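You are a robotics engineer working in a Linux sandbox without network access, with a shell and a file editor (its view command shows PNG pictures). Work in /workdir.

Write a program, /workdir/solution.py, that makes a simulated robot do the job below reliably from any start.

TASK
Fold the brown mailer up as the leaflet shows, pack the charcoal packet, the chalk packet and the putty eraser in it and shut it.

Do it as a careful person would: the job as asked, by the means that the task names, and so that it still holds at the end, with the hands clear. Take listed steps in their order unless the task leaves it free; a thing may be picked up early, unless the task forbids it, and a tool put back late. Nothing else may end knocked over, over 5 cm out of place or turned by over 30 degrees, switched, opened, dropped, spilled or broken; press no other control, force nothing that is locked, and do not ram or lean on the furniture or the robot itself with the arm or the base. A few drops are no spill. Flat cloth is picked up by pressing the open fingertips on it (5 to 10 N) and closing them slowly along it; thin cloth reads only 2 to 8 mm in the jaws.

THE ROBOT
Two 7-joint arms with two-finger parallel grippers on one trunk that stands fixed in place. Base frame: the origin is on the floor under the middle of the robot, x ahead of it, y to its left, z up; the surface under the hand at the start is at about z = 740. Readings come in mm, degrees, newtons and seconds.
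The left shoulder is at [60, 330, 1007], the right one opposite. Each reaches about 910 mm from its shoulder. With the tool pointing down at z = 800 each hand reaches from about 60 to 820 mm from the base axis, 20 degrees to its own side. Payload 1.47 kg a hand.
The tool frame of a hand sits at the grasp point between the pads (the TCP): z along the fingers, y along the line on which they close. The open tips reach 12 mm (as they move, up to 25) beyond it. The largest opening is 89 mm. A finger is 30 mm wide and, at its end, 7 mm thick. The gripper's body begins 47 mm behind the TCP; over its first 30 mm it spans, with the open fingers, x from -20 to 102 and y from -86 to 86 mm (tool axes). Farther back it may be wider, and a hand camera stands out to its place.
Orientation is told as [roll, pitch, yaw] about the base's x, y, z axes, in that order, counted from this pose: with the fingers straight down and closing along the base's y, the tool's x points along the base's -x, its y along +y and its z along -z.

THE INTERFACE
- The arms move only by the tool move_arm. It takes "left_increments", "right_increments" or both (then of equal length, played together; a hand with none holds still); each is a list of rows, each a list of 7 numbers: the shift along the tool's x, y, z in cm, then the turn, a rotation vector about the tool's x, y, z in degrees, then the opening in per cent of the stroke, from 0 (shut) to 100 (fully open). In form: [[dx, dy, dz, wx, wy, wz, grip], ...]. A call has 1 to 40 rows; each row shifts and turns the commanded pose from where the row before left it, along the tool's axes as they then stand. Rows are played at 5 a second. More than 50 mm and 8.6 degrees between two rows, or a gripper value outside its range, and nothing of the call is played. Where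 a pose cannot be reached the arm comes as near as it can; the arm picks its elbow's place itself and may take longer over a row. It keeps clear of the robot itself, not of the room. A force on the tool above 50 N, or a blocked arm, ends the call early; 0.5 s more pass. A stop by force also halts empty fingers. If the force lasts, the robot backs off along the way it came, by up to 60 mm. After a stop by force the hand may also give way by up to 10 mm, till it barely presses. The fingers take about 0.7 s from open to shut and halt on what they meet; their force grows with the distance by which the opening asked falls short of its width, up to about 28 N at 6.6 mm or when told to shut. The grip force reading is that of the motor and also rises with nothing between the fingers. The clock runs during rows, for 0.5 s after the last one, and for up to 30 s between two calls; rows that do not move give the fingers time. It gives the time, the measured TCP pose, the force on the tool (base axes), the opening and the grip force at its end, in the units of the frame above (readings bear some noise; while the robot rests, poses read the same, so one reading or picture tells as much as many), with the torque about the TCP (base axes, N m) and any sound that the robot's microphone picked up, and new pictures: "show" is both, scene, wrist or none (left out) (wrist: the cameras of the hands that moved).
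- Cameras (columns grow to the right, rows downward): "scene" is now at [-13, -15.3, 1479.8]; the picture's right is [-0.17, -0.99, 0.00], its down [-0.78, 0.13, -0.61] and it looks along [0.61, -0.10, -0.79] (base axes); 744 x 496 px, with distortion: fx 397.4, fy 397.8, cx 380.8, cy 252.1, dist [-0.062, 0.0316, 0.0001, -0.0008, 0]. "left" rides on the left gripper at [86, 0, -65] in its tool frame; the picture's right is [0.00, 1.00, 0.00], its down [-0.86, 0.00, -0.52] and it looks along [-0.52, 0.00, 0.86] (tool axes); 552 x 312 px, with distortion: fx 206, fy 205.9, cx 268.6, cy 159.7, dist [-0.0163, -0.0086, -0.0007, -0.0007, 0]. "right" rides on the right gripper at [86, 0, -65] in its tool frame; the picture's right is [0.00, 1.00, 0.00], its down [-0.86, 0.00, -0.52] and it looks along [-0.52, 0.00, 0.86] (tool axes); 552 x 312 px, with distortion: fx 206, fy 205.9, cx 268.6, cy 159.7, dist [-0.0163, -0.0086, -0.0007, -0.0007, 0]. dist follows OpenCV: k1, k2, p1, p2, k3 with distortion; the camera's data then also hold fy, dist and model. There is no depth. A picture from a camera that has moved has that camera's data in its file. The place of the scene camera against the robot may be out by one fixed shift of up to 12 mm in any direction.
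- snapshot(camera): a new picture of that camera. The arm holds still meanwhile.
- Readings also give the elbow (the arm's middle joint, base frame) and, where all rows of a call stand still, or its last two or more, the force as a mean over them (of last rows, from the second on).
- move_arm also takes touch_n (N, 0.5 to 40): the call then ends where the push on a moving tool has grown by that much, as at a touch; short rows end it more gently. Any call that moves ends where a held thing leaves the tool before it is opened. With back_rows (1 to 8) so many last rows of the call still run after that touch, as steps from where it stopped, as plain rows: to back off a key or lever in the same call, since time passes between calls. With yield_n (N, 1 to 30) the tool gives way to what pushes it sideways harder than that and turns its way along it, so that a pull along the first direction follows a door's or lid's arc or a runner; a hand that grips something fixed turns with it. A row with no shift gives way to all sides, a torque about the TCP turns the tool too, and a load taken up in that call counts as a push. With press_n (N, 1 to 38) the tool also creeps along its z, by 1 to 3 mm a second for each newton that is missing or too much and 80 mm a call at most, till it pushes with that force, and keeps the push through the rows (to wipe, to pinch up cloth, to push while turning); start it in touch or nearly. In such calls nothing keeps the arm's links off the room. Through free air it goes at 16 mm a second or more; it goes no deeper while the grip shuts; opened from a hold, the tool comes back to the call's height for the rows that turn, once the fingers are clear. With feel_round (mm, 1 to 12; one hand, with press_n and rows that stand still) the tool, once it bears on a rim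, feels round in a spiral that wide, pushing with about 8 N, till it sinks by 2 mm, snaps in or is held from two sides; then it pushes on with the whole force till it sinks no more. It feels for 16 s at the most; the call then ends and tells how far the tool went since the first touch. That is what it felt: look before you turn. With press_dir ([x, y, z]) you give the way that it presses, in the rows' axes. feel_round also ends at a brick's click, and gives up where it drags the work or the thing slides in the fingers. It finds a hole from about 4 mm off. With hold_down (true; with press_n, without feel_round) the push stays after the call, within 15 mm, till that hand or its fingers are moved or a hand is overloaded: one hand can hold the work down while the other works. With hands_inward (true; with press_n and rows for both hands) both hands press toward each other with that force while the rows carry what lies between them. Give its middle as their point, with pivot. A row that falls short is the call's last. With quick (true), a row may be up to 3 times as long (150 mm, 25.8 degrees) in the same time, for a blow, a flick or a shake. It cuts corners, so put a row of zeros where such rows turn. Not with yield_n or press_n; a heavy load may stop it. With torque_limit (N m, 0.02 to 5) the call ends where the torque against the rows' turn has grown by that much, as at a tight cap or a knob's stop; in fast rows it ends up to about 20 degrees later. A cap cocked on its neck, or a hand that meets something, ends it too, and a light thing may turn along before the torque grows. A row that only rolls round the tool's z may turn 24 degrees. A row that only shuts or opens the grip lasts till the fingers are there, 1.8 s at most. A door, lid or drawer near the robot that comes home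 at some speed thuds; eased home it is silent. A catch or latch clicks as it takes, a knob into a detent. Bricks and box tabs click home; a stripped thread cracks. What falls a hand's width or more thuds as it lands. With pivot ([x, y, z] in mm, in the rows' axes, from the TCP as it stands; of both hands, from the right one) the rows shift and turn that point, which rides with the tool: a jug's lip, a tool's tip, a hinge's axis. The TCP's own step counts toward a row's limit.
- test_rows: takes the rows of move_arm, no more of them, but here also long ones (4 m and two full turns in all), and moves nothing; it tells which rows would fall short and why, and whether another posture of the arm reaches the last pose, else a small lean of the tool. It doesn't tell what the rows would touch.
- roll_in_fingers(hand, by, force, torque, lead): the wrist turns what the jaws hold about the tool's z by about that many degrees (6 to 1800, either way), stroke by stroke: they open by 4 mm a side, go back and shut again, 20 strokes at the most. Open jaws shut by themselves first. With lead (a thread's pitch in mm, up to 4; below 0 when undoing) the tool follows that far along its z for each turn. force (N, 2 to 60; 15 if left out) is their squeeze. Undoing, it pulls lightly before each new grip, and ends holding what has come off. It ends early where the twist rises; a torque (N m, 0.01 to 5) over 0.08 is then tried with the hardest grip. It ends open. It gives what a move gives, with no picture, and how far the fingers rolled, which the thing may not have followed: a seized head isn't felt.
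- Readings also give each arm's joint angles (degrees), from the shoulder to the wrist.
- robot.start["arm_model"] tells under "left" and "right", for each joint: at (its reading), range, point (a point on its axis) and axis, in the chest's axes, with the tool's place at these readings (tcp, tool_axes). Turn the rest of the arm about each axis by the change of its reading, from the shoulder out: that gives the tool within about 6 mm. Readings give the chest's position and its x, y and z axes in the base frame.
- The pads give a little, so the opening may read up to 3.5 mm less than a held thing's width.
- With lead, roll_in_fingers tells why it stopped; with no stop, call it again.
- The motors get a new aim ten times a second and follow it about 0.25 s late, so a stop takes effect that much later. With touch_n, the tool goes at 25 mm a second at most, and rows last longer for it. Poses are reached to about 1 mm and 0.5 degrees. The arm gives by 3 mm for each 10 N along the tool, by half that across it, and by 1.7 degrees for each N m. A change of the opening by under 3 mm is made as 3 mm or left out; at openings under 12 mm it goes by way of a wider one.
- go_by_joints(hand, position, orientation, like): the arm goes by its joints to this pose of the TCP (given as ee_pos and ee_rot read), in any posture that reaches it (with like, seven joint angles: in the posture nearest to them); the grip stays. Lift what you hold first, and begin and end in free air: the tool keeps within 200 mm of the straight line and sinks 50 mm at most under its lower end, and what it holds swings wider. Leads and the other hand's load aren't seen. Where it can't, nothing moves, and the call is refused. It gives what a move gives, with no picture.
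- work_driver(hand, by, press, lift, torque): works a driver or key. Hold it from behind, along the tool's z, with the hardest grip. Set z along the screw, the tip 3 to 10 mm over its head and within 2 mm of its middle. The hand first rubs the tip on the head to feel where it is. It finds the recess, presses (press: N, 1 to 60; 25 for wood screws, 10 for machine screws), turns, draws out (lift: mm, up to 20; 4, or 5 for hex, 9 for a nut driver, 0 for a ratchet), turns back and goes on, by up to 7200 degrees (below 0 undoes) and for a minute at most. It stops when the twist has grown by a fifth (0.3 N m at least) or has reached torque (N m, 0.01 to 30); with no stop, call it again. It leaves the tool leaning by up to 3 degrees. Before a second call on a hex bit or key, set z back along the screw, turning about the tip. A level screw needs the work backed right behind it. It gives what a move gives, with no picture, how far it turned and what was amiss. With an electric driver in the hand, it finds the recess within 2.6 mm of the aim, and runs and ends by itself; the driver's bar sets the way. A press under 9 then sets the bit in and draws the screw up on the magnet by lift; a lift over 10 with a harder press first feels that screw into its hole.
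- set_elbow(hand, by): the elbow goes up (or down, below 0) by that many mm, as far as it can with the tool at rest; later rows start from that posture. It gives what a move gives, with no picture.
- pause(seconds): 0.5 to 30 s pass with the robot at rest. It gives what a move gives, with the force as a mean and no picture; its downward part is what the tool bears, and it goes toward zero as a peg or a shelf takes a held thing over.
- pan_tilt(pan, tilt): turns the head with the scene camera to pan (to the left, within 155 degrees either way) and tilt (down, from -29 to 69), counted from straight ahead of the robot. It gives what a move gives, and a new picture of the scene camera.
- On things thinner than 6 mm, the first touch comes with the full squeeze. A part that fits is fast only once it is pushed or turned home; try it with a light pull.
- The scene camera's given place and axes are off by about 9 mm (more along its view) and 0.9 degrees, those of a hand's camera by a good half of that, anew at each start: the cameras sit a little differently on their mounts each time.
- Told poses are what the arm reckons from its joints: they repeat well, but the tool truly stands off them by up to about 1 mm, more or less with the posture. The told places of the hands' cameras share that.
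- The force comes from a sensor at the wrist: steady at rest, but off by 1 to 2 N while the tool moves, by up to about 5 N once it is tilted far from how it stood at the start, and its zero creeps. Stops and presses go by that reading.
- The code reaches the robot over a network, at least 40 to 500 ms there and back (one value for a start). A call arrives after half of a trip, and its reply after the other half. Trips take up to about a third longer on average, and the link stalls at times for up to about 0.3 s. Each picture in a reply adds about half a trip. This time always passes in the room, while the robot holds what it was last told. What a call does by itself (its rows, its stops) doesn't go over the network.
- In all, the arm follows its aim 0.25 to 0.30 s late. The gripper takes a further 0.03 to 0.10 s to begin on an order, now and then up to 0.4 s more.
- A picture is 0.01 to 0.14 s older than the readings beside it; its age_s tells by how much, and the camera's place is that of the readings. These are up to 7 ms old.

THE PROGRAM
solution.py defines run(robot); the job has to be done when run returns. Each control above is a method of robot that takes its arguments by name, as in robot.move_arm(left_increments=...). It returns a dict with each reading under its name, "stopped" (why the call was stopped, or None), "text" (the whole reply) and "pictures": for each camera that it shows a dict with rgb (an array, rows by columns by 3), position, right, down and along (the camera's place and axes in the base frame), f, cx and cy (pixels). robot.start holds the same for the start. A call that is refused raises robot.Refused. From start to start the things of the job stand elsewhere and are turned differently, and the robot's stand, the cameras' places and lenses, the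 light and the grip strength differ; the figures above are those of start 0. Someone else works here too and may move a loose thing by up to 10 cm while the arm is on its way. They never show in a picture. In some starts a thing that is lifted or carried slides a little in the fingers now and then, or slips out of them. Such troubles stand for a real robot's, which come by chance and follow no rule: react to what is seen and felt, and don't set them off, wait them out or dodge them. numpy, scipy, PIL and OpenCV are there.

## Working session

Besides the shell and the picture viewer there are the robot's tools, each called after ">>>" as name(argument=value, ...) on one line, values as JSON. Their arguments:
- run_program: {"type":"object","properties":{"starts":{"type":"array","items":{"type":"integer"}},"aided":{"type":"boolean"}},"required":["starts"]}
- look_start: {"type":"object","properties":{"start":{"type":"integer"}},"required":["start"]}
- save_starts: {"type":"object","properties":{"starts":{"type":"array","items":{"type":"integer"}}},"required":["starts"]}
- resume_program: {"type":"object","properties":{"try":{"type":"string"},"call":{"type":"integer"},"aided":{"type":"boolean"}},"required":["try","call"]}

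Start 0 reads:
time: 0.0
left_ee_pos: [482.8, 120.4, 1047.7]
left_ee_rot: [0.0, 0.0, 0.0]
left_contact_force: [0.0, 0.0, 0.0]
left_ft_torque: [0.0, 0.0, 0.0]
left_grip_width: 88.8
left_grip_force: 0.1
left_joint angles: [24.0, -1.4, 2.3, 105.3, 0.1, 76.2, -153.7]
left_elbow: [99.9, 309.9, 1300.9]
right_ee_pos: [589.5, -292.6, 996.2]
right_ee_rot: [0.0, 0.0, 0.0]
right_contact_force: [0.0, 0.0, 0.0]
right_ft_torque: [0.0, 0.0, 0.0]
right_grip_width: 88.8
right_grip_force: 0.0
right_joint angles: [-59.7, 37.8, 84.2, 96.7, -38.1, 81.2, -150.2]
right_elbow: [198.1, -462.0, 1235.0]
chest position: [0.0, 0.1, 1007.1]
chest axes: [[1.0, 0.0004, 0.0], [-0.0004, 1.0, 0.0], [0.0, 0.0, 1.0]]
head pan, tilt: [-9.8, 52.1]
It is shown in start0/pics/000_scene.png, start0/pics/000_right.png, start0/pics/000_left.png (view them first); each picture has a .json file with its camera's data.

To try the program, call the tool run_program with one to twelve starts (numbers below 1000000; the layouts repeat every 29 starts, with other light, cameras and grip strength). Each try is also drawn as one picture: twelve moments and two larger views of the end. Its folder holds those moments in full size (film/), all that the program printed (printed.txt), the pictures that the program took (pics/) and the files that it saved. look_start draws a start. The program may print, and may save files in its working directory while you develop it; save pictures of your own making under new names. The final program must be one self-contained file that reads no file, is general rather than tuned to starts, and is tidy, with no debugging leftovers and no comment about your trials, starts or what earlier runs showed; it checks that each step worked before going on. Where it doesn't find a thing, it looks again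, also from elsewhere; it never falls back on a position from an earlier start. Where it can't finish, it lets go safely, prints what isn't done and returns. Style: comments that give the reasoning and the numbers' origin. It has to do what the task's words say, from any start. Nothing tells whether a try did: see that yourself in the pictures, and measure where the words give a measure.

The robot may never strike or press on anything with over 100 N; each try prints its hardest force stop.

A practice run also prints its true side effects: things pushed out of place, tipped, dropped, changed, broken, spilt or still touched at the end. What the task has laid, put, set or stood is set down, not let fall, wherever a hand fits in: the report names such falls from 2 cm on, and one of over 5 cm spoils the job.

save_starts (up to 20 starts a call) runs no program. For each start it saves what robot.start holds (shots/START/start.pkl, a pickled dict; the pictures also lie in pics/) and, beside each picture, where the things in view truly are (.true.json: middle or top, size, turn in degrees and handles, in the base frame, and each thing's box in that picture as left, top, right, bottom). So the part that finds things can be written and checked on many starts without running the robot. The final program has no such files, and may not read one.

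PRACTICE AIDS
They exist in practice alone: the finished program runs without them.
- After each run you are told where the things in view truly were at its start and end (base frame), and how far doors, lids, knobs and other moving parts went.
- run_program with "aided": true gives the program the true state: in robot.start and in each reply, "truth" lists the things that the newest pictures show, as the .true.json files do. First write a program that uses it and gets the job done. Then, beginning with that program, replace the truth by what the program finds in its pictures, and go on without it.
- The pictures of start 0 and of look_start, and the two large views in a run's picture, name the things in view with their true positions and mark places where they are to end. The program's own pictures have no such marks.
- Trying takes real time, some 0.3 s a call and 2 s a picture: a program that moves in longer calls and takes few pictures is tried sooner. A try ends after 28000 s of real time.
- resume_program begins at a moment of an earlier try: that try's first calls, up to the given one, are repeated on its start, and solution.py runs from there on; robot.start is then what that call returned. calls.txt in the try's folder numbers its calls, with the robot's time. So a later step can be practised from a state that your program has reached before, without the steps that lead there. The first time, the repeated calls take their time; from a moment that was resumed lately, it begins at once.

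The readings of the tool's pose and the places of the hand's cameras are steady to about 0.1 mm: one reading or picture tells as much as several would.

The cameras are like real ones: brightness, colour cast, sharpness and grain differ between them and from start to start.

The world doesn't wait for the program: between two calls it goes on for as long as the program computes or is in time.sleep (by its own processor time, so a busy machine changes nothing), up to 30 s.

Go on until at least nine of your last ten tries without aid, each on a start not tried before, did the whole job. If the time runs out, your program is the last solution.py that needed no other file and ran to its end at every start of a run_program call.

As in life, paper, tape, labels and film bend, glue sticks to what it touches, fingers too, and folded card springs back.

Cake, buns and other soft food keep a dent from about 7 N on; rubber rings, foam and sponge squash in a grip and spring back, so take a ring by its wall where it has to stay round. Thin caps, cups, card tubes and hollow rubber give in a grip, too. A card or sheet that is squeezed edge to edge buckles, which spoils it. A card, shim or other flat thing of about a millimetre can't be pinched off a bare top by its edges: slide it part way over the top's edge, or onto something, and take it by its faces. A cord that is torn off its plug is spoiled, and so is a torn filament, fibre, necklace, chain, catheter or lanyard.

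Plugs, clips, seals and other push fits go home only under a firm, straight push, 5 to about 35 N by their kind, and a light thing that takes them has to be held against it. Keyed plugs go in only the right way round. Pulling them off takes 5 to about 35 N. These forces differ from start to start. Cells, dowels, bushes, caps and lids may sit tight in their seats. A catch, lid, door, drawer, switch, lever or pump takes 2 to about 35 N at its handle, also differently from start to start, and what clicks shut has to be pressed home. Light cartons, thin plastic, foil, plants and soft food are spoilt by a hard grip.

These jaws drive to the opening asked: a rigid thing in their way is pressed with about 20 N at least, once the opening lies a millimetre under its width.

```bash
cd /workdir; ls -laR . | head -50; cat start0/pics/*.json; nproc; free -g; python3 -c "import cv2, scipy, numpy; print(cv2.__version__, scipy.__version__, numpy.__version__)"; pip list 2>/dev/null
```

```text
.:
total 16
drwxr-xr-x  4 agent agent 4096 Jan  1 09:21 .
drwxr-xr-x 22 root  root  4096 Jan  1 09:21 ..
drwxr-xr-x  2 agent agent 4096 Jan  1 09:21 pics
drwxr-xr-x  3 agent agent 4096 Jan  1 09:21 start0

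./pics:
total 8
drwxr-xr-x 2 agent agent 4096 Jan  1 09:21 .
drwxr-xr-x 4 agent agent 4096 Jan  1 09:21 ..

./start0:
total 12
drwxr-xr-x 3 agent agent 4096 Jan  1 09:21 .
drwxr-xr-x 4 agent agent 4096 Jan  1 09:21 ..
drwxr-xr-x 2 agent agent 4096 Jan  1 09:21 pics

./start0/pics:
total 980
drwxr-xr-x 2 agent agent   4096 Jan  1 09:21 .
drwxr-xr-x 3 agent agent   4096 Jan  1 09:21 ..
-rw-r--r-- 1 agent agent    270 Jan  1  1970 000_left.json
-rw-r--r-- 1 agent agent 237835 Jan  1  1970 000_left.png
-rw-r--r-- 1 agent agent    273 Jan  1  1970 000_right.json
-rw-r--r-- 1 agent agent 238508 Jan  1  1970 000_right.png
-rw-r--r-- 1 agent agent    273 Jan  1  1970 000_scene.json
-rw-r--r-- 1 agent agent 497746 Jan  1  1970 000_scene.png
{"position": [396.5, 119.7, 1112.8], "right": [-0.0, 1.0, -0.001], "down": [0.856, 0.0005, 0.5171], "along": [0.5171, -0.0009, -0.856], "f": 206.0, "cx": 268.6, "cy": 159.7, "fy": 205.9, "dist": [-0.0163, -0.0086, -0.0007, -0.0007, 0], "model": "radial", "age_s": 0.036}{"position": [503.3, -293.1, 1060.7], "right": [0.0, 1.0, -0.0007], "down": [0.8559, 0.0004, 0.5172], "along": [0.5172, -0.0006, -0.8559], "f": 206.0, "cx": 268.6, "cy": 159.7, "fy": 205.9, "dist": [-0.0163, -0.0086, -0.0007, -0.0007, 0], "model": "radial", "age_s": 0.024}{"position": [-13.0, -15.3, 1479.8], "right": [-0.1691, -0.9856, 0.0], "down": [-0.7773, 0.1334, -0.6148], "along": [0.606, -0.104, -0.7886], "f": 397.4, "cx": 380.8, "cy": 252.1, "fy": 397.8, "dist": [-0.062, 0.0316, 0.0001, -0.0008, 0], "model": "radial", "age_s": 0.026}2
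               total        used        free      shared  buff/cache   available
Mem:               3           0           3           0           0           3
Swap:              0           0           0
4.12.0 1.16.1 2.3.5
```

View /workdir/start0/pics/000_scene.png

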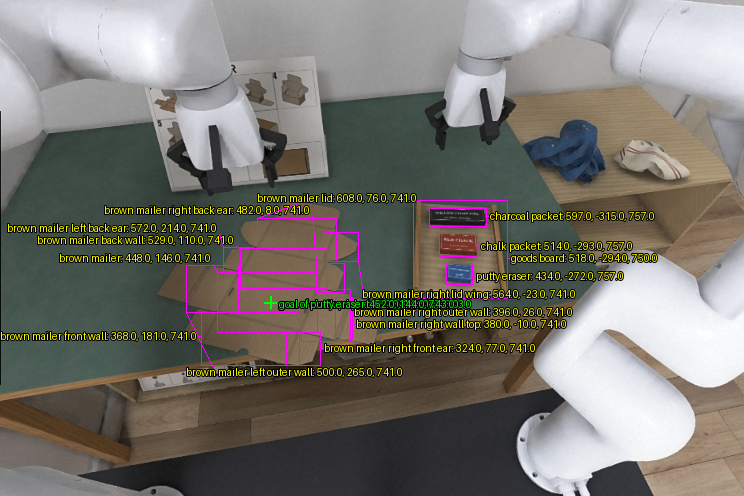

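View /workdir/start0/pics/000_right.png

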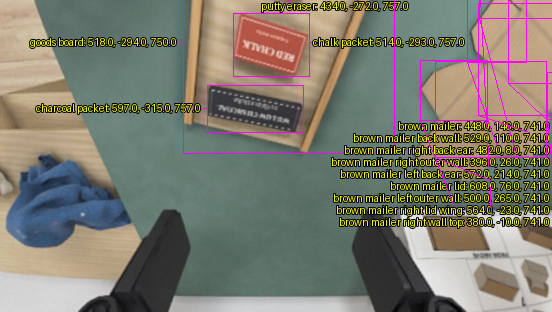

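View /workdir/start0/pics/000_left.png

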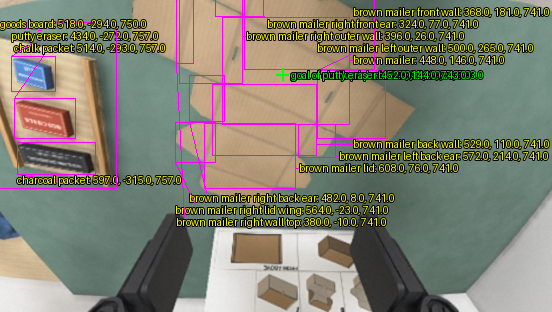

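>>> save_starts(starts=[0,1,2,3,4,5,6,7,8,9,10,11,12,13,14,15,16,17,18,19])

```text
shots/0: start.pkl, pics/000_scene.true.json, pics/000_right.true.json, pics/000_left.true.json
shots/1: start.pkl, pics/000_scene.true.json, pics/000_right.true.json, pics/000_left.true.json
shots/2: start.pkl, pics/000_scene.true.json, pics/000_right.true.json, pics/000_left.true.json
shots/3: start.pkl, pics/000_scene.true.json, pics/000_right.true.json, pics/000_left.true.json
shots/4: start.pkl, pics/000_scene.true.json, pics/000_right.true.json, pics/000_left.true.json
shots/5: start.pkl, pics/000_scene.true.json, pics/000_right.true.json, pics/000_left.true.json
shots/6: start.pkl, pics/000_scene.true.json, pics/000_right.true.json, pics/000_left.true.json
shots/7: start.pkl, pics/000_scene.true.json, pics/000_right.true.json, pics/000_left.true.json
shots/8: start.pkl, pics/000_scene.true.json, pics/000_right.true.json, pics/000_left.true.json
shots/9: start.pkl, pics/000_scene.true.json, pics/000_right.true.json, pics/000_left.true.json
shots/10: start.pkl, pics/000_scene.true.json, pics/000_right.true.json, pics/000_left.true.json
shots/11: start.pkl, pics/000_scene.true.json, pics/000_right.true.json, pics/000_left.true.json
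shots/12: start.pkl, pics/000_scene.true.json, pics/000_right.true.json, pics/000_left.true.json
shots/13: start.pkl, pics/000_scene.true.json, pics/000_right.true.json, pics/000_left.true.json
shots/14: start.pkl, pics/000_scene.true.json, pics/000_right.true.json, pics/000_left.true.json
shots/15: start.pkl, pics/000_scene.true.json, pics/000_right.true.json, pics/000_left.true.json
shots/16: start.pkl, pics/000_scene.true.json, pics/000_right.true.json, pics/000_left.true.json
shots/17: start.pkl, pics/000_scene.true.json, pics/000_right.true.json, pics/000_left.true.json
shots/18: start.pkl, pics/000_scene.true.json, pics/000_right.true.json, pics/000_left.true.json
shots/19: start.pkl, pics/000_scene.true.json, pics/000_right.true.json, pics/000_left.true.json
```

>>> save_starts(starts=[20,21,22,23,24,25,26,27,28])

```text
shots/20: start.pkl, pics/000_scene.true.json, pics/000_right.true.json, pics/000_left.true.json
shots/21: start.pkl, pics/000_scene.true.json, pics/000_right.true.json, pics/000_left.true.json
shots/22: start.pkl, pics/000_scene.true.json, pics/000_right.true.json, pics/000_left.true.json
shots/23: start.pkl, pics/000_scene.true.json, pics/000_right.true.json, pics/000_left.true.json
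shots/24: start.pkl, pics/000_scene.true.json, pics/000_right.true.json, pics/000_left.true.json
shots/25: start.pkl, pics/000_scene.true.json, pics/000_right.true.json, pics/000_left.true.json
shots/26: start.pkl, pics/000_scene.true.json, pics/000_right.true.json, pics/000_left.true.json
shots/27: start.pkl, pics/000_scene.true.json, pics/000_right.true.json, pics/000_left.true.json
shots/28: start.pkl, pics/000_scene.true.json, pics/000_right.true.json, pics/000_left.true.json
```

```bash
cd /workdir; ls -R shots/0; cat shots/0/pics/000_scene.true.json; echo; python3 -c "
import pickle
s=pickle.load(open('shots/0/start.pkl','rb'))
for k,v in s.items():
    if k!='pictures': print(k, repr(v))
print({k:list(v.keys()) for k,v in s['pictures'].items()})
"
```

```text
shots/0:
pics
start.pkl

shots/0/pics:
000_left.json
000_left.png
000_left.true.json
000_right.json
000_right.png
000_right.true.json
000_scene.json
000_scene.png
000_scene.true.json
{"time_s": 0.0, "things": [{"name": "brown mailer", "centre": [448.0, 146.0, 741.0], "size": [186.0, 103.0, 3.0], "yaw": -114.0, "tilt": 0, "foot_top_z": [740.0, 743.0], "box": [217, 272, 317, 332]}, {"name": "charcoal packet", "centre": [597.0, -315.0, 757.0], "size": [135.0, 42.0, 16.0], "yaw": -102.0, "tilt": 0, "foot_top_z": [749.0, 765.0], "box": [429, 208, 486, 226]}, {"name": "brown mailer inside", "top": [452.0, 144.0, 743.0], "size": [142.0, 76.0], "yaw": -114.0}, {"name": "chalk packet", "centre": [514.0, -293.0, 757.0], "size": [85.0, 50.0, 16.0], "yaw": -105.0, "tilt": 0, "foot_top_z": [749.0, 765.0], "box": [439, 233, 477, 256]}, {"name": "putty eraser", "centre": [434.0, -272.0, 757.0], "size": [52.0, 38.0, 16.0], "yaw": -108.0, "tilt": 0, "foot_top_z": [749.0, 765.0], "box": [446, 263, 472, 284]}, {"name": "goods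 board", "centre": [518.0, -294.0, 750.0], "size": [200.0, 260.0, 21.0], "yaw": -105.0, "tilt": 0, "foot_top_z": [740.0, 761.0], "box": [413, 200, 507, 298]}, {"name": "brown mailer back wall", "centre": [529.0, 110.0, 741.0], "moves": "turns", "axis": [-0.4, -0.92, 0.0], "pivot": [495.0, 125.0, 741.0], "now": -0.0, "shut_open": [90.0, 0.0], "box": [240, 248, 327, 288]}, {"name": "brown mailer right back ear", "centre": [482.0, 8.0, 741.0], "handles": [[472.0, -6.0, 741.0]], "moves": "turns", "axis": [-0.92, 0.4, 0.0], "pivot": [494.0, 28.0, 741.0], "now": 0.0, "shut_open": [90.0, 0.0], "box": [316, 263, 344, 292]}, {"name": "brown mailer right outer wall", "centre": [396.0, 26.0, 741.0], "moves": "turns", "axis": [-0.92, 0.4, 0.0], "pivot": [411.0, 60.0, 741.0], "now": -0.0, "shut_open": [90.0, 0.0], "box": [301, 289, 350, 341]}, {"name": "brown mailer left back ear", "centre": [572.0, 214.0, 741.0], "handles": [[576.0, 231.0, 741.0]], "moves": "turns", "axis": [0.92, -0.4, 0.0], "pivot": [565.0, 193.0, 741.0], "now": 0.0, "shut_open": [90.0, 0.0], "box": [223, 247, 253, 272]}, {"name": "brown mailer front wall", "centre": [368.0, 181.0, 741.0], "moves": "turns", "axis": [0.4, 0.92, 0.0], "pivot": [401.0, 166.0, 741.0], "now": -0.0, "shut_open": [90.0, 0.0], "box": [201, 312, 299, 365]}, {"name": "brown mailer lid", "centre": [608.0, 76.0, 741.0], "moves": "turns", "axis": [-0.4, -0.92, 0.0], "pivot": [562.0, 96.0, 741.0], "now": -0.0, "shut_open": [90.0, 0.0], "box": [257, 218, 336, 261]}, {"name": "brown mailer left outer wall", "centre": [500.0, 265.0, 741.0], "moves": "turns", "axis": [0.92, -0.4, 0.0], "pivot": [485.0, 231.0, 741.0], "now": -0.0, "shut_open": [90.0, 0.0], "box": [186, 265, 238, 312]}, {"name": "brown mailer right lid wing", "centre": [564.0, -23.0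, 741.0], "handles": [[560.0, -54.0, 741.0]], "moves": "turns", "axis": [-0.92, 0.4, 0.0], "pivot": [574.0, 1.0, 741.0], "now": 0.0, "shut_open": [90.0, 0.0], "box": [323, 232, 358, 261]}, {"name": "brown mailer right front ear", "centre": [324.0, 77.0, 741.0], "handles": [[321.0, 60.0, 741.0]], "moves": "turns", "axis": [-0.92, 0.4, 0.0], "pivot": [331.0, 99.0, 741.0], "now": -0.0, "shut_open": [90.0, 0.0], "box": [286, 332, 320, 365]}, {"name": "brown mailer right wall top", "centre": [380.0, -10.0, 741.0], "moves": "turns", "axis": [-0.92, 0.4, 0.0], "pivot": [382.0, -7.0, 741.0], "now": 0.0, "shut_open": [90.0, 0.0], "box": [335, 297, 352, 339]}]}
stopped None
text 'time: 0.0\nleft_ee_pos: [482.8, 120.4, 1047.7]\nleft_ee_rot: [0.0, 0.0, 0.0]\nleft_contact_force: [0.0, 0.0, 0.0]\nleft_ft_torque: [0.0, 0.0, 0.0]\nleft_grip_width: 88.8\nleft_grip_force: 0.1\nleft_joint angles: [24.0, -1.4, 2.3, 105.3, 0.1, 76.2, -153.7]\nleft_elbow: [99.9, 309.9, 1300.9]\nright_ee_pos: [589.5, -292.6, 996.2]\nright_ee_rot: [0.0, 0.0, 0.0]\nright_contact_force: [0.0, 0.0, 0.0]\nright_ft_torque: [0.0, 0.0, 0.0]\nright_grip_width: 88.8\nright_grip_force: 0.0\nright_joint angles: [-59.7, 37.8, 84.2, 96.7, -38.1, 81.2, -150.2]\nright_elbow: [198.1, -462.0, 1235.0]\nchest position: [0.0, 0.1, 1007.1]\nchest axes: [[1.0, 0.0004, 0.0], [-0.0004, 1.0, 0.0], [0.0, 0.0, 1.0]]\nhead pan, tilt: [-9.8, 52.1]'
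time 0.0
left_ee_pos [482.8, 120.4, 1047.7]
left_ee_rot [0.0, 0.0, 0.0]
left_contact_force [0.0, 0.0, 0.0]
left_ft_torque [0.0, 0.0, 0.0]
left_grip_width 88.8
left_grip_force 0.1
left_joint angles [24.0, -1.4, 2.3, 105.3, 0.1, 76.2, -153.7]
left_elbow [99.9, 309.9, 1300.9]
right_ee_pos [589.5, -292.6, 996.2]
right_ee_rot [0.0, 0.0, 0.0]
right_contact_force [0.0, 0.0, 0.0]
right_ft_torque [0.0, 0.0, 0.0]
right_grip_width 88.8
right_grip_force 0.0
right_joint angles [-59.7, 37.8, 84.2, 96.7, -38.1, 81.2, -150.2]
right_elbow [198.1, -462.0, 1235.0]
chest position [0.0, 0.1, 1007.1]
chest axes [[1.0, 0.0004, 0.0], [-0.0004, 1.0, 0.0], [0.0, 0.0, 1.0]]
head pan, tilt [-9.8, 52.1]
arm_model {'left': {'at': [24.01, -1.45, 2.33, 105.28, 0.07, 76.17, -153.65], 'range': [[-175.0, 175.0], [-116.0, 118.0], [-175.0, 175.0], [-3.0, 181.0], [-175.0, 175.0], [-95.0, 178.0], [-175.0, 175.0]], 'point': [[60.0, 330.0, 0.0], [60.0, 330.0, 0.0], [53.3, 333.0, 292.9], [100.3, 309.7, 294.2], [414.9, 153.9, 287.6], [414.9, 153.9, 287.6], [483.0, 120.2, 190.6]], 'axis': [[0.0, 0.0, -1.0], [0.407, 0.9135, 0.0], [0.023, -0.0103, -0.9997], [0.4437, 0.8962, 0.001], [-0.8703, 0.4306, 0.2392], [0.4435, 0.8963, -0.0002], [0.0002, 0.0001, 1.0]], 'slides': [False, False, False, False, False, False, False], 'tcp': [483.0, 120.2, 40.8], 'tool_axes': [[-1.0, -0.0004, 0.0002], [-0.0004, 1.0, -0.0001], [-0.0002, -0.0001, -1.0]]}, 'right': {'at': [-59.67, 37.84, 84.19, 96.67, -38.15, 81.18, -150.16], 'range': [[-175.0, 175.0], [-116.0, 118.0], [-175.0, 175.0], [-3.0, 181.0], [-175.0, 175.0], [-95.0, 178.0], [-175.0, 175.0]], 'point': [[60.0, -330.0, 0.0], [60.0, -330.0, 0.0], [150.8, -485.2, 231.4], [198.0, -462.4, 228.1], [523.4, -330.8, 235.8], [523.4, -330.8, 235.8], [589.4, -293.0, 138.8]], 'axis': [[0.0,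 0.0, 1.0], [0.8632, 0.5049, 0.0], [0.3098, -0.5295, 0.7897], [-0.3093, 0.7293, 0.6103], [0.8571, 0.4919, -0.1534], [-0.4978, 0.8673, -0.0001], [0.0001, -0.0001, -1.0]], 'slides': [False, False, False, False, False, False, False], 'tcp': [589.4, -293.0, -11.0], 'tool_axes': [[-1.0, -0.0001, -0.0001], [-0.0001, 1.0, -0.0001], [0.0001, -0.0001, -1.0]]}}
{'scene': ['position', 'right', 'down', 'along', 'f', 'cx', 'cy', 'fy', 'dist', 'model', 'age_s', 'rgb'], 'right': ['position', 'right', 'down', 'along', 'f', 'cx', 'cy', 'fy', 'dist', 'model', 'age_s', 'rgb'], 'left': ['position', 'right', 'down', 'along', 'f', 'cx', 'cy', 'fy', 'dist', 'model', 'age_s', 'rgb']}
```

```bash
cd /workdir; cat > tab.py <<'E'
import json,pickle,glob
import numpy as np
for s in range(29):
    T={}
    for c in ['scene','left','right']:
        for t in json.load(open(f'shots/{s}/pics/000_{c}.true.json'))['things']:
            T[t['name']]=t
    st=pickle.load(open(f'shots/{s}/start.pkl','rb'))
    m=T['brown mailer']
    print(s,'M',m['centre'],m['size'],m['yaw'],'in',T.get('brown mailer inside',{}).get('size'),'B',T['goods board']['centre'],T['goods board']['yaw'], 'head',st['head pan, tilt'], 'L',st['left_ee_pos'],'R',st['right_ee_pos'], st['chest position'])
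    print('     ',[(T[n]['centre'],T[n]['size'],T[n]['yaw']) if n in T else None for n in ['charcoal packet','chalk packet','putty eraser']])
    print('     ',[n for n in T if 'mailer' not in n and n not in ['charcoal packet','chalk packet','putty eraser','goods board']])
E
python3 tab.py
```

```text
0 M [448.0, 146.0, 741.0] [186.0, 103.0, 3.0] -114.0 in [142.0, 76.0] B [518.0, -294.0, 750.0] -105.0 head [-9.8, 52.1] L [482.8, 120.4, 1047.7] R [589.5, -292.6, 996.2] [0.0, 0.1, 1007.1]
      [([597.0, -315.0, 757.0], [135.0, 42.0, 16.0], -102.0), ([514.0, -293.0, 757.0], [85.0, 50.0, 16.0], -105.0), ([434.0, -272.0, 757.0], [52.0, 38.0, 16.0], -108.0)]
      []
1 M [404.0, 183.0, 741.0] [186.0, 103.0, 3.0] -67.0 in [142.0, 76.0] B [390.0, -219.0, 750.0] 175.0 head [3.8, 59.7] L [424.1, 186.4, 1042.0] R [424.9, -183.7, 1006.4] [0.1, 0.1, 1007.0]
      [([383.0, -301.0, 757.0], [135.0, 42.0, 16.0], 178.0), ([391.0, -215.0, 757.0], [85.0, 50.0, 16.0], 175.0), ([398.0, -134.0, 757.0], [52.0, 38.0, 16.0], 172.0)]
      []
2 M [452.0, 164.0, 741.0] [186.0, 103.0, 3.0] -75.0 in [142.0, 76.0] B [475.0, -261.0, 750.0] 73.0 head [-21.0, 45.5] L [381.2, 89.2, 1061.9] R [383.6, -258.9, 1055.5] [0.0, -0.2, 1006.8]
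      [([397.0, -237.0, 757.0], [135.0, 42.0, 16.0], 77.0), ([479.0, -262.0, 757.0], [85.0, 50.0, 16.0], 73.0), ([558.0, -285.0, 757.0], [52.0, 38.0, 16.0], 70.0)]
      []
3 M [498.0, 285.0, 741.0] [186.0, 103.0, 3.0] -61.0 in [142.0, 76.0] B [553.0, -235.0, 750.0] -119.0 head [3.7, 55.6] L [569.4, 346.6, 1000.7] R [559.7, -255.3, 983.9] [0.1, -0.1, 1007.1]
      [([625.0, -275.0, 757.0], [135.0, 42.0, 16.0], -116.0), ([550.0, -233.0, 757.0], [85.0, 50.0, 16.0], -119.0), ([478.0, -193.0, 757.0], [52.0, 38.0, 16.0], -123.0)]
      []
4 M [362.0, 104.0, 741.0] [186.0, 103.0, 3.0] -87.0 in [142.0, 76.0] B [486.0, -300.0, 750.0] -157.0 head [-11.1, 58.0] L [453.9, 90.6, 1049.6] R [449.2, -359.3, 998.7] [0.0, 0.1, 1006.9]
      [([517.0, -375.0, 757.0], [135.0, 42.0, 16.0], -154.0), ([484.0, -296.0, 757.0], [85.0, 50.0, 16.0], -158.0), ([453.0, -220.0, 757.0], [52.0, 38.0, 16.0], -161.0)]
      []
5 M [346.0, 113.0, 741.0] [186.0, 103.0, 3.0] -64.0 in [142.0, 76.0] B [451.0, -258.0, 750.0] -168.0 head [-13.5, 61.0] L [443.9, 132.2, 1029.0] R [423.0, -251.1, 1082.5] [0.0, 0.1, 1007.0]
      [([468.0, -338.0, 757.0], [135.0, 42.0, 16.0], -164.0), ([450.0, -254.0, 757.0], [85.0, 50.0, 16.0], -168.0), ([432.0, -174.0, 757.0], [52.0, 38.0, 16.0], -171.0)]
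      []
6 M [393.0, 208.0, 741.0] [186.0, 103.0, 3.0] -116.0 in [142.0, 76.0] B [523.0, -141.0, 750.0] 179.0 head [7.3, 58.4] L [470.4, 253.4, 985.9] R [440.4, -140.5, 1019.3] [0.1, -0.2, 1006.8]
      [([521.0, -223.0, 757.0], [135.0, 42.0, 16.0], -178.0), ([523.0, -137.0, 757.0], [85.0, 50.0, 16.0], 178.0), ([525.0, -55.0, 757.0], [52.0, 38.0, 16.0], 175.0)]
      []
7 M [299.0, 194.0, 741.0] [186.0, 103.0, 3.0] -82.0 in [142.0, 76.0] B [479.0, -185.0, 750.0] 12.0 head [5.8, 56.7] L [467.7, 257.7, 1001.8] R [549.9, -331.0, 966.0] [0.2, 0.1, 1007.0]
      [([462.0, -105.0, 757.0], [135.0, 42.0, 16.0], 15.0), ([480.0, -189.0, 757.0], [85.0, 50.0, 16.0], 12.0), ([497.0, -269.0, 757.0], [52.0, 38.0, 16.0], 9.0)]
      []
8 M [349.0, 205.0, 741.0] [186.0, 103.0, 3.0] -59.0 in [142.0, 76.0] B [423.0, -210.0, 750.0] 73.0 head [6.4, 60.9] L [483.5, 212.6, 980.9] R [439.3, -147.2, 994.0] [-0.1, -0.0, 1006.8]
      [([345.0, -186.0, 757.0], [135.0, 42.0, 16.0], 77.0), ([427.0, -211.0, 757.0], [85.0, 50.0, 16.0], 73.0), ([505.0, -235.0, 757.0], [52.0, 38.0, 16.0], 70.0)]
      []
9 M [319.0, 148.0, 741.0] [186.0, 103.0, 3.0] -80.0 in [142.0, 76.0] B [489.0, -260.0, 750.0] 80.0 head [-9.4, 59.4] L [443.6, 130.9, 1000.6] R [546.1, -343.1, 979.4] [-0.1, 0.0, 1007.2]
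      [([408.0, -246.0, 757.0], [135.0, 42.0, 16.0], 84.0), ([493.0, -261.0, 757.0], [85.0, 50.0, 16.0], 80.0), ([574.0, -274.0, 757.0], [52.0, 38.0, 16.0], 77.0)]
      []
10 M [463.0, 54.0, 741.0] [186.0, 103.0, 3.0] -63.0 in [142.0, 76.0] B [605.0, -339.0, 750.0] -51.0 head [-5.4, 53.1] L [389.9, 37.3, 1047.9] R [413.3, -338.0, 1022.4] [-0.1, -0.0, 1007.0]
      [([669.0, -288.0, 757.0], [135.0, 42.0, 16.0], -48.0), ([602.0, -341.0, 757.0], [85.0, 50.0, 16.0], -51.0), ([538.0, -393.0, 757.0], [52.0, 38.0, 16.0], -55.0)]
      []
11 M [302.0, 156.0, 741.0] [186.0, 103.0, 3.0] -81.0 in [142.0, 76.0] B [490.0, -184.0, 750.0] 101.0 head [-0.1, 59.5] L [525.9, 237.0, 980.6] R [549.9, -329.7, 980.2] [0.1, -0.1, 1006.9]
      [([409.0, -200.0, 757.0], [135.0, 42.0, 16.0], 105.0), ([494.0, -184.0, 757.0], [85.0, 50.0, 16.0], 101.0), ([574.0, -168.0, 757.0], [52.0, 38.0, 16.0], 98.0)]
      []
12 M [378.0, 192.0, 741.0] [186.0, 103.0, 3.0] -107.0 in [142.0, 76.0] B [424.0, -257.0, 750.0] 3.0 head [1.7, 59.9] L [366.0, 139.9, 1082.5] R [388.9, -250.1, 1074.2] [0.1, -0.0, 1007.0]
      [([419.0, -176.0, 757.0], [135.0, 42.0, 16.0], 7.0), ([424.0, -261.0, 757.0], [85.0, 50.0, 16.0], 3.0), ([429.0, -343.0, 757.0], [52.0, 38.0, 16.0], 0.0)]
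      []
13 M [516.0, 257.0, 741.0] [186.0, 103.0, 3.0] -101.0 in [142.0, 76.0] B [627.0, -132.0, 750.0] 132.0 head [6.8, 51.7] L [411.8, 211.3, 1032.5] R [439.3, -145.7, 990.5] [-0.1, 0.0, 1006.9]
      [([567.0, -188.0, 757.0], [135.0, 42.0, 16.0], 136.0), ([630.0, -130.0, 757.0], [85.0, 50.0, 16.0], 132.0), ([691.0, -74.0, 757.0], [52.0, 38.0, 16.0], 129.0)]
      []
14 M [368.0, 105.0, 741.0] [186.0, 103.0, 3.0] -100.0 in [142.0, 76.0] B [525.0, -269.0, 750.0] -83.0 head [-10.5, 57.1] L [385.8, 66.9, 1083.3] R [467.1, -251.0, 976.3] [-0.0, -0.0, 1007.1]
      [([606.0, -259.0, 757.0], [135.0, 42.0, 16.0], -80.0), ([521.0, -269.0, 757.0], [85.0, 50.0, 16.0], -83.0), ([439.0, -279.0, 757.0], [52.0, 38.0, 16.0], -87.0)]
      []Traceback (most recent call last):
  File "/workdir/tab.py", line 10, in <module>
    print(s,'M',m['centre'],m['size'],m['yaw'],'in',T.get('brown mailer inside',{}).get('size'),'B',T['goods board']['centre'],T['goods board']['yaw'], 'head',st['head pan, tilt'], 'L',st['left_ee_pos'],'R',st['right_ee_pos'], st['chest position'])
                                                                                                    ~^^^^^^^^^^^^^^^
KeyError: 'goods board'
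```

```bash
cd /workdir; python3 -c "
import cv2,numpy as np
ims=[cv2.imread(f'shots/{s}/pics/000_scene.png') for s in range(29)]
for k in range(0,29,9):
    g=ims[k:k+9]
    while len(g)<9: g.append(np.zeros_like(ims[0]))
    cv2.imwrite(f'/tmp/m{k//9}.png',cv2.resize(np.vstack([np.hstack(g[i*3:i*3+3]) for i in range(3)]),None,fx=0.85,fy=0.85,interpolation=cv2.INTER_AREA))
"
```

```text
(no output)
```

View /tmp/m0.png

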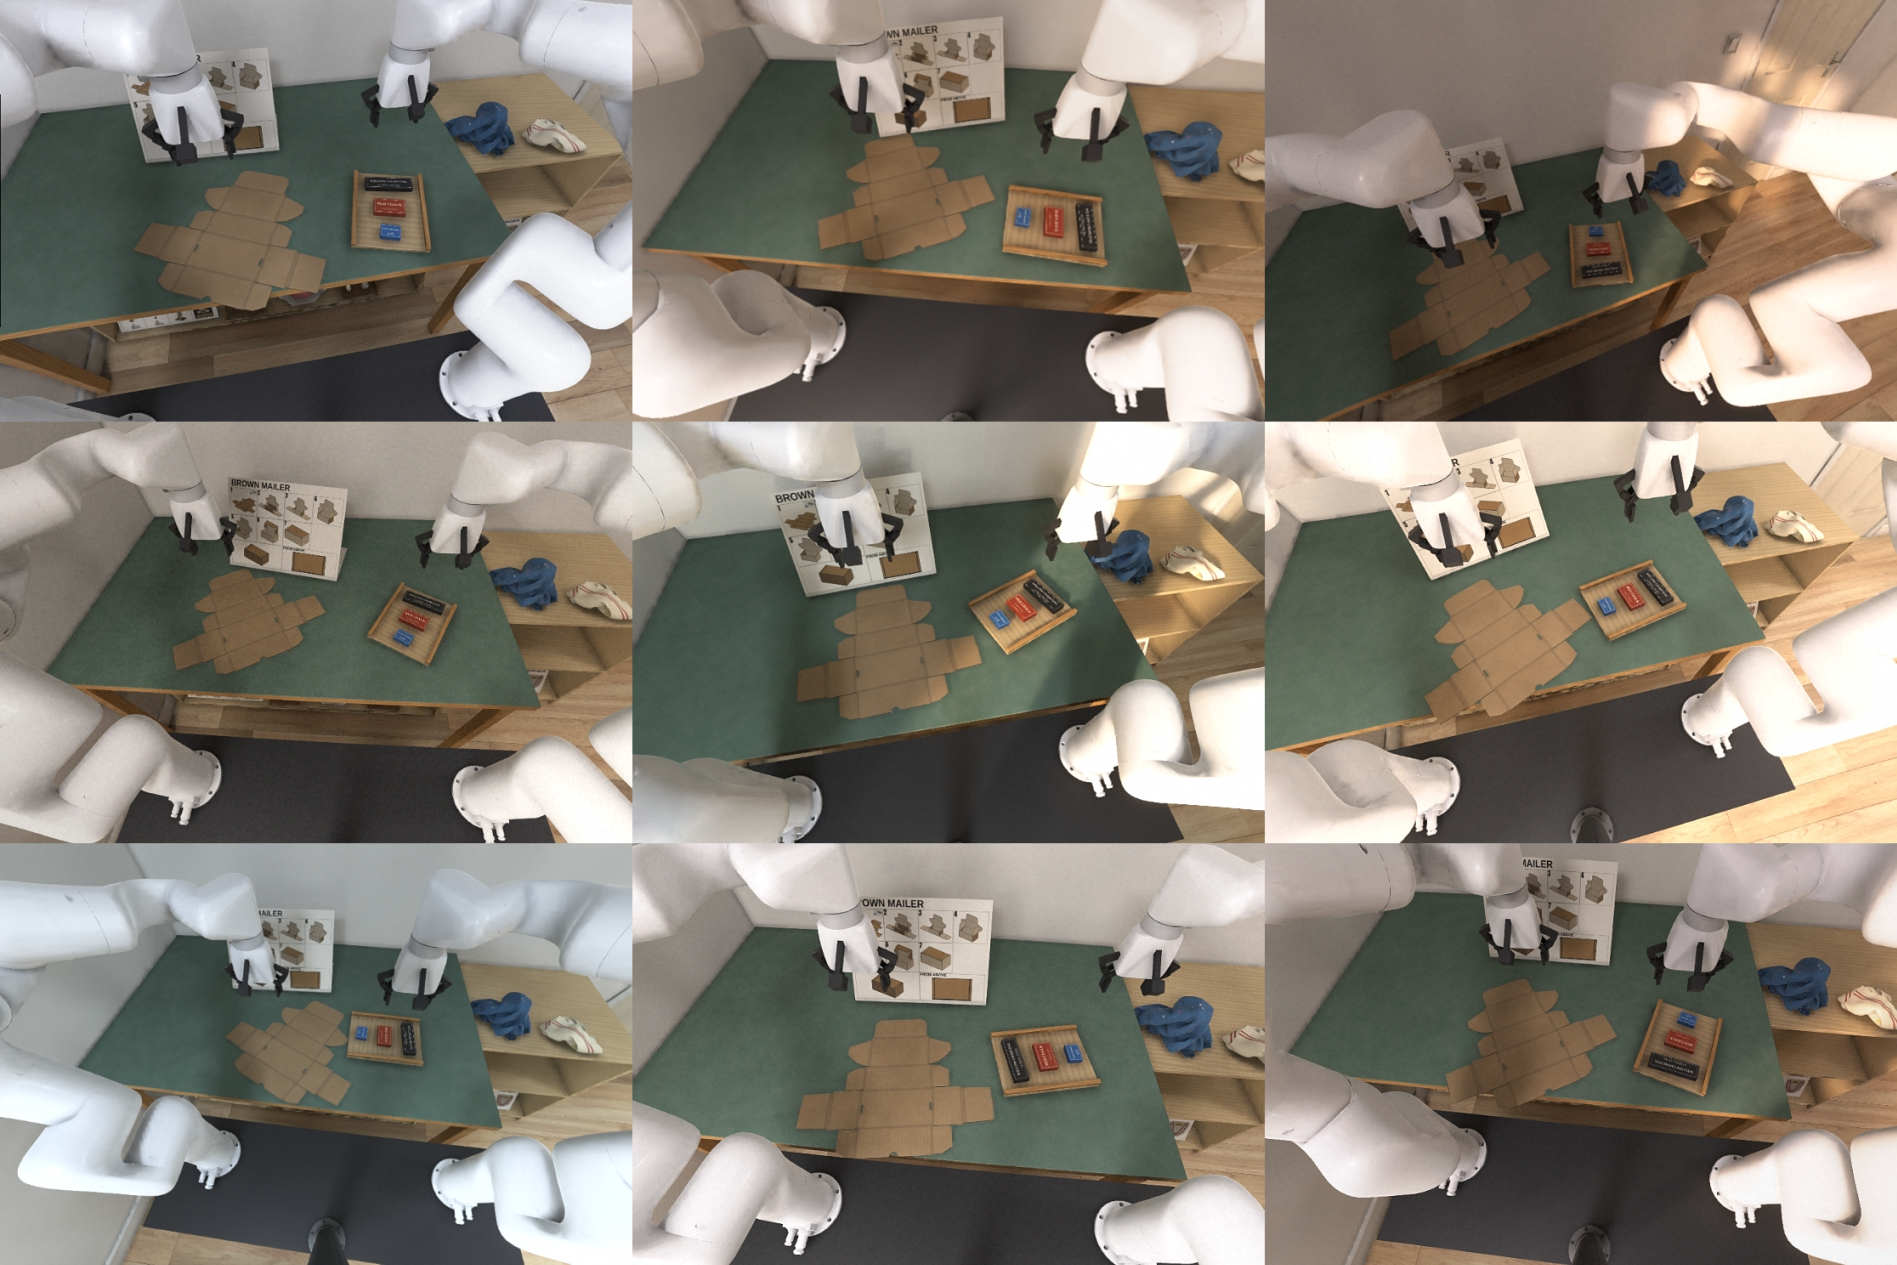

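```bash
cd /workdir; cat > tab.py <<'E'
import json,pickle,glob
import numpy as np
for s in range(15,29):
    T={}
    for c in ['scene','left','right']:
        for t in json.load(open(f'shots/{s}/pics/000_{c}.true.json'))['things']:
            T[t['name']]=t
    st=pickle.load(open(f'shots/{s}/start.pkl','rb'))
    m=T['brown mailer']
    b=T.get('goods board',{})
    print(s,'M',m['centre'],m['size'],m['yaw'],'B',b.get('centre'),b.get('yaw'), 'head',st['head pan, tilt'], 'L',st['left_ee_pos'],'R',st['right_ee_pos'])
E
python3 tab.py
python3 - <<'E'
import json
T={}
for s in [7,4,1]:
  T={}
  for c in ['scene','left','right']:
    for t in json.load(open(f'/workdir/shots/{s}/pics/000_{c}.true.json'))['things']:
        T[t['name']]=t
  print(list(T))
E
```

```text
15 M [439.0, 296.0, 741.0] [186.0, 103.0, 3.0] -55.0 B None None head [7.2, 56.1] L [474.7, 245.3, 988.3] R [381.0, -91.6, 1083.2]
16 M [440.0, 212.0, 741.0] [186.0, 103.0, 3.0] -86.0 B [553.0, -261.0, 750.0] -139.0 head [8.3, 44.5] L [447.5, 117.6, 976.8] R [492.8, -271.2, 997.6]
17 M [324.0, 181.0, 741.0] [186.0, 103.0, 3.0] -110.0 B [452.0, -181.0, 750.0] 42.0 head [5.9, 61.7] L [442.6, 136.3, 997.5] R [437.5, -150.7, 1047.8]
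18 M [382.0, 70.0, 741.0] [186.0, 103.0, 3.0] -107.0 B [558.0, -265.0, 750.0] -9.0 head [-5.8, 55.9] L [445.1, 125.8, 1004.8] R [432.6, -313.1, 1021.4]
19 M [357.0, 189.0, 741.0] [186.0, 103.0, 3.0] -72.0 B [488.0, -283.0, 750.0] 3.0 head [-3.5, 59.0] L [450.4, 105.9, 999.3] R [394.6, -241.2, 1052.9]
20 M [491.0, 218.0, 741.0] [186.0, 103.0, 3.0] -146.0 B [554.0, -181.0, 750.0] -108.0 head [-3.3, 53.9] L [484.5, 225.4, 979.4] R [435.7, -156.8, 993.4]
21 M [482.0, 220.0, 741.0] [186.0, 103.0, 3.0] -105.0 B None None head [4.4, 52.4] L [473.0, 247.8, 972.5] R [426.5, -180.1, 1002.0]
22 M [462.0, 188.0, 741.0] [186.0, 103.0, 3.0] -93.0 B None None head [-1.2, 53.5] L [430.9, 168.7, 1031.7] R [407.3, -220.0, 1075.5]
23 M [370.0, 294.0, 741.0] [186.0, 103.0, 3.0] -114.0 B [386.0, -159.0, 750.0] -178.0 head [9.4, 59.5] L [549.6, 375.6, 978.1] R [486.0, -79.7, 1075.0]
24 M [396.0, 29.0, 741.0] [186.0, 103.0, 3.0] -105.0 B None None head [-5.2, 56.9] L [461.2, 38.6, 992.0] R [417.4, -296.1, 1059.4]
25 M [437.0, 282.0, 741.0] [186.0, 103.0, 3.0] -56.0 B [578.0, -164.0, 750.0] -138.0 head [11.6, 55.9] L [385.9, 253.8, 1057.2] R [453.2, -94.3, 1045.3]
26 M [328.0, 266.0, 741.0] [186.0, 103.0, 3.0] -90.0 B [378.0, -210.0, 750.0] -142.0 head [3.3, 61.0] L [422.6, 187.7, 1018.8] R [450.9, -105.1, 992.9]
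27 M [489.0, 147.0, 741.0] [186.0, 103.0, 3.0] -90.0 B None None head [-0.7, 55.3] L [542.3, 183.0, 979.4] R [411.3, -211.7, 1081.6]
28 M [435.0, 245.0, 741.0] [186.0, 103.0, 3.0] -113.0 B [615.0, -228.0, 750.0] 113.0 head [-0.1, 53.7] L [363.7, 145.5, 1082.9] R [431.0, -170.4, 1011.1]
['brown mailer', 'charcoal packet', 'brown mailer inside', 'chalk packet', 'putty eraser', 'brown mailer lid', 'brown mailer left lid wing', 'goods board', 'brown mailer tuck flap', 'brown mailer back wall', 'brown mailer left back ear', 'brown mailer right lid wing', 'brown mailer right back ear', 'brown mailer left outer wall', 'brown mailer left wall top', 'mailer leaflet']
['brown mailer', 'charcoal packet', 'brown mailer inside', 'chalk packet', 'putty eraser', 'goods board', 'brown mailer back wall', 'brown mailer lid', 'brown mailer right back ear', 'brown mailer right lid wing', 'brown mailer left back ear', 'brown mailer right outer wall', 'brown mailer left lid wing', 'brown mailer tuck flap', 'brown mailer left outer wall', 'brown mailer right wall top']
['brown mailer', 'charcoal packet', 'brown mailer inside', 'chalk packet', 'putty eraser', 'goods board', 'brown mailer back wall', 'brown mailer front wall', 'brown mailer right inner wall', 'brown mailer right outer wall', 'brown mailer right back ear', 'brown mailer left back ear', 'brown mailer left outer wall', 'brown mailer right front ear', 'brown mailer lid', 'brown mailer left front ear']
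```

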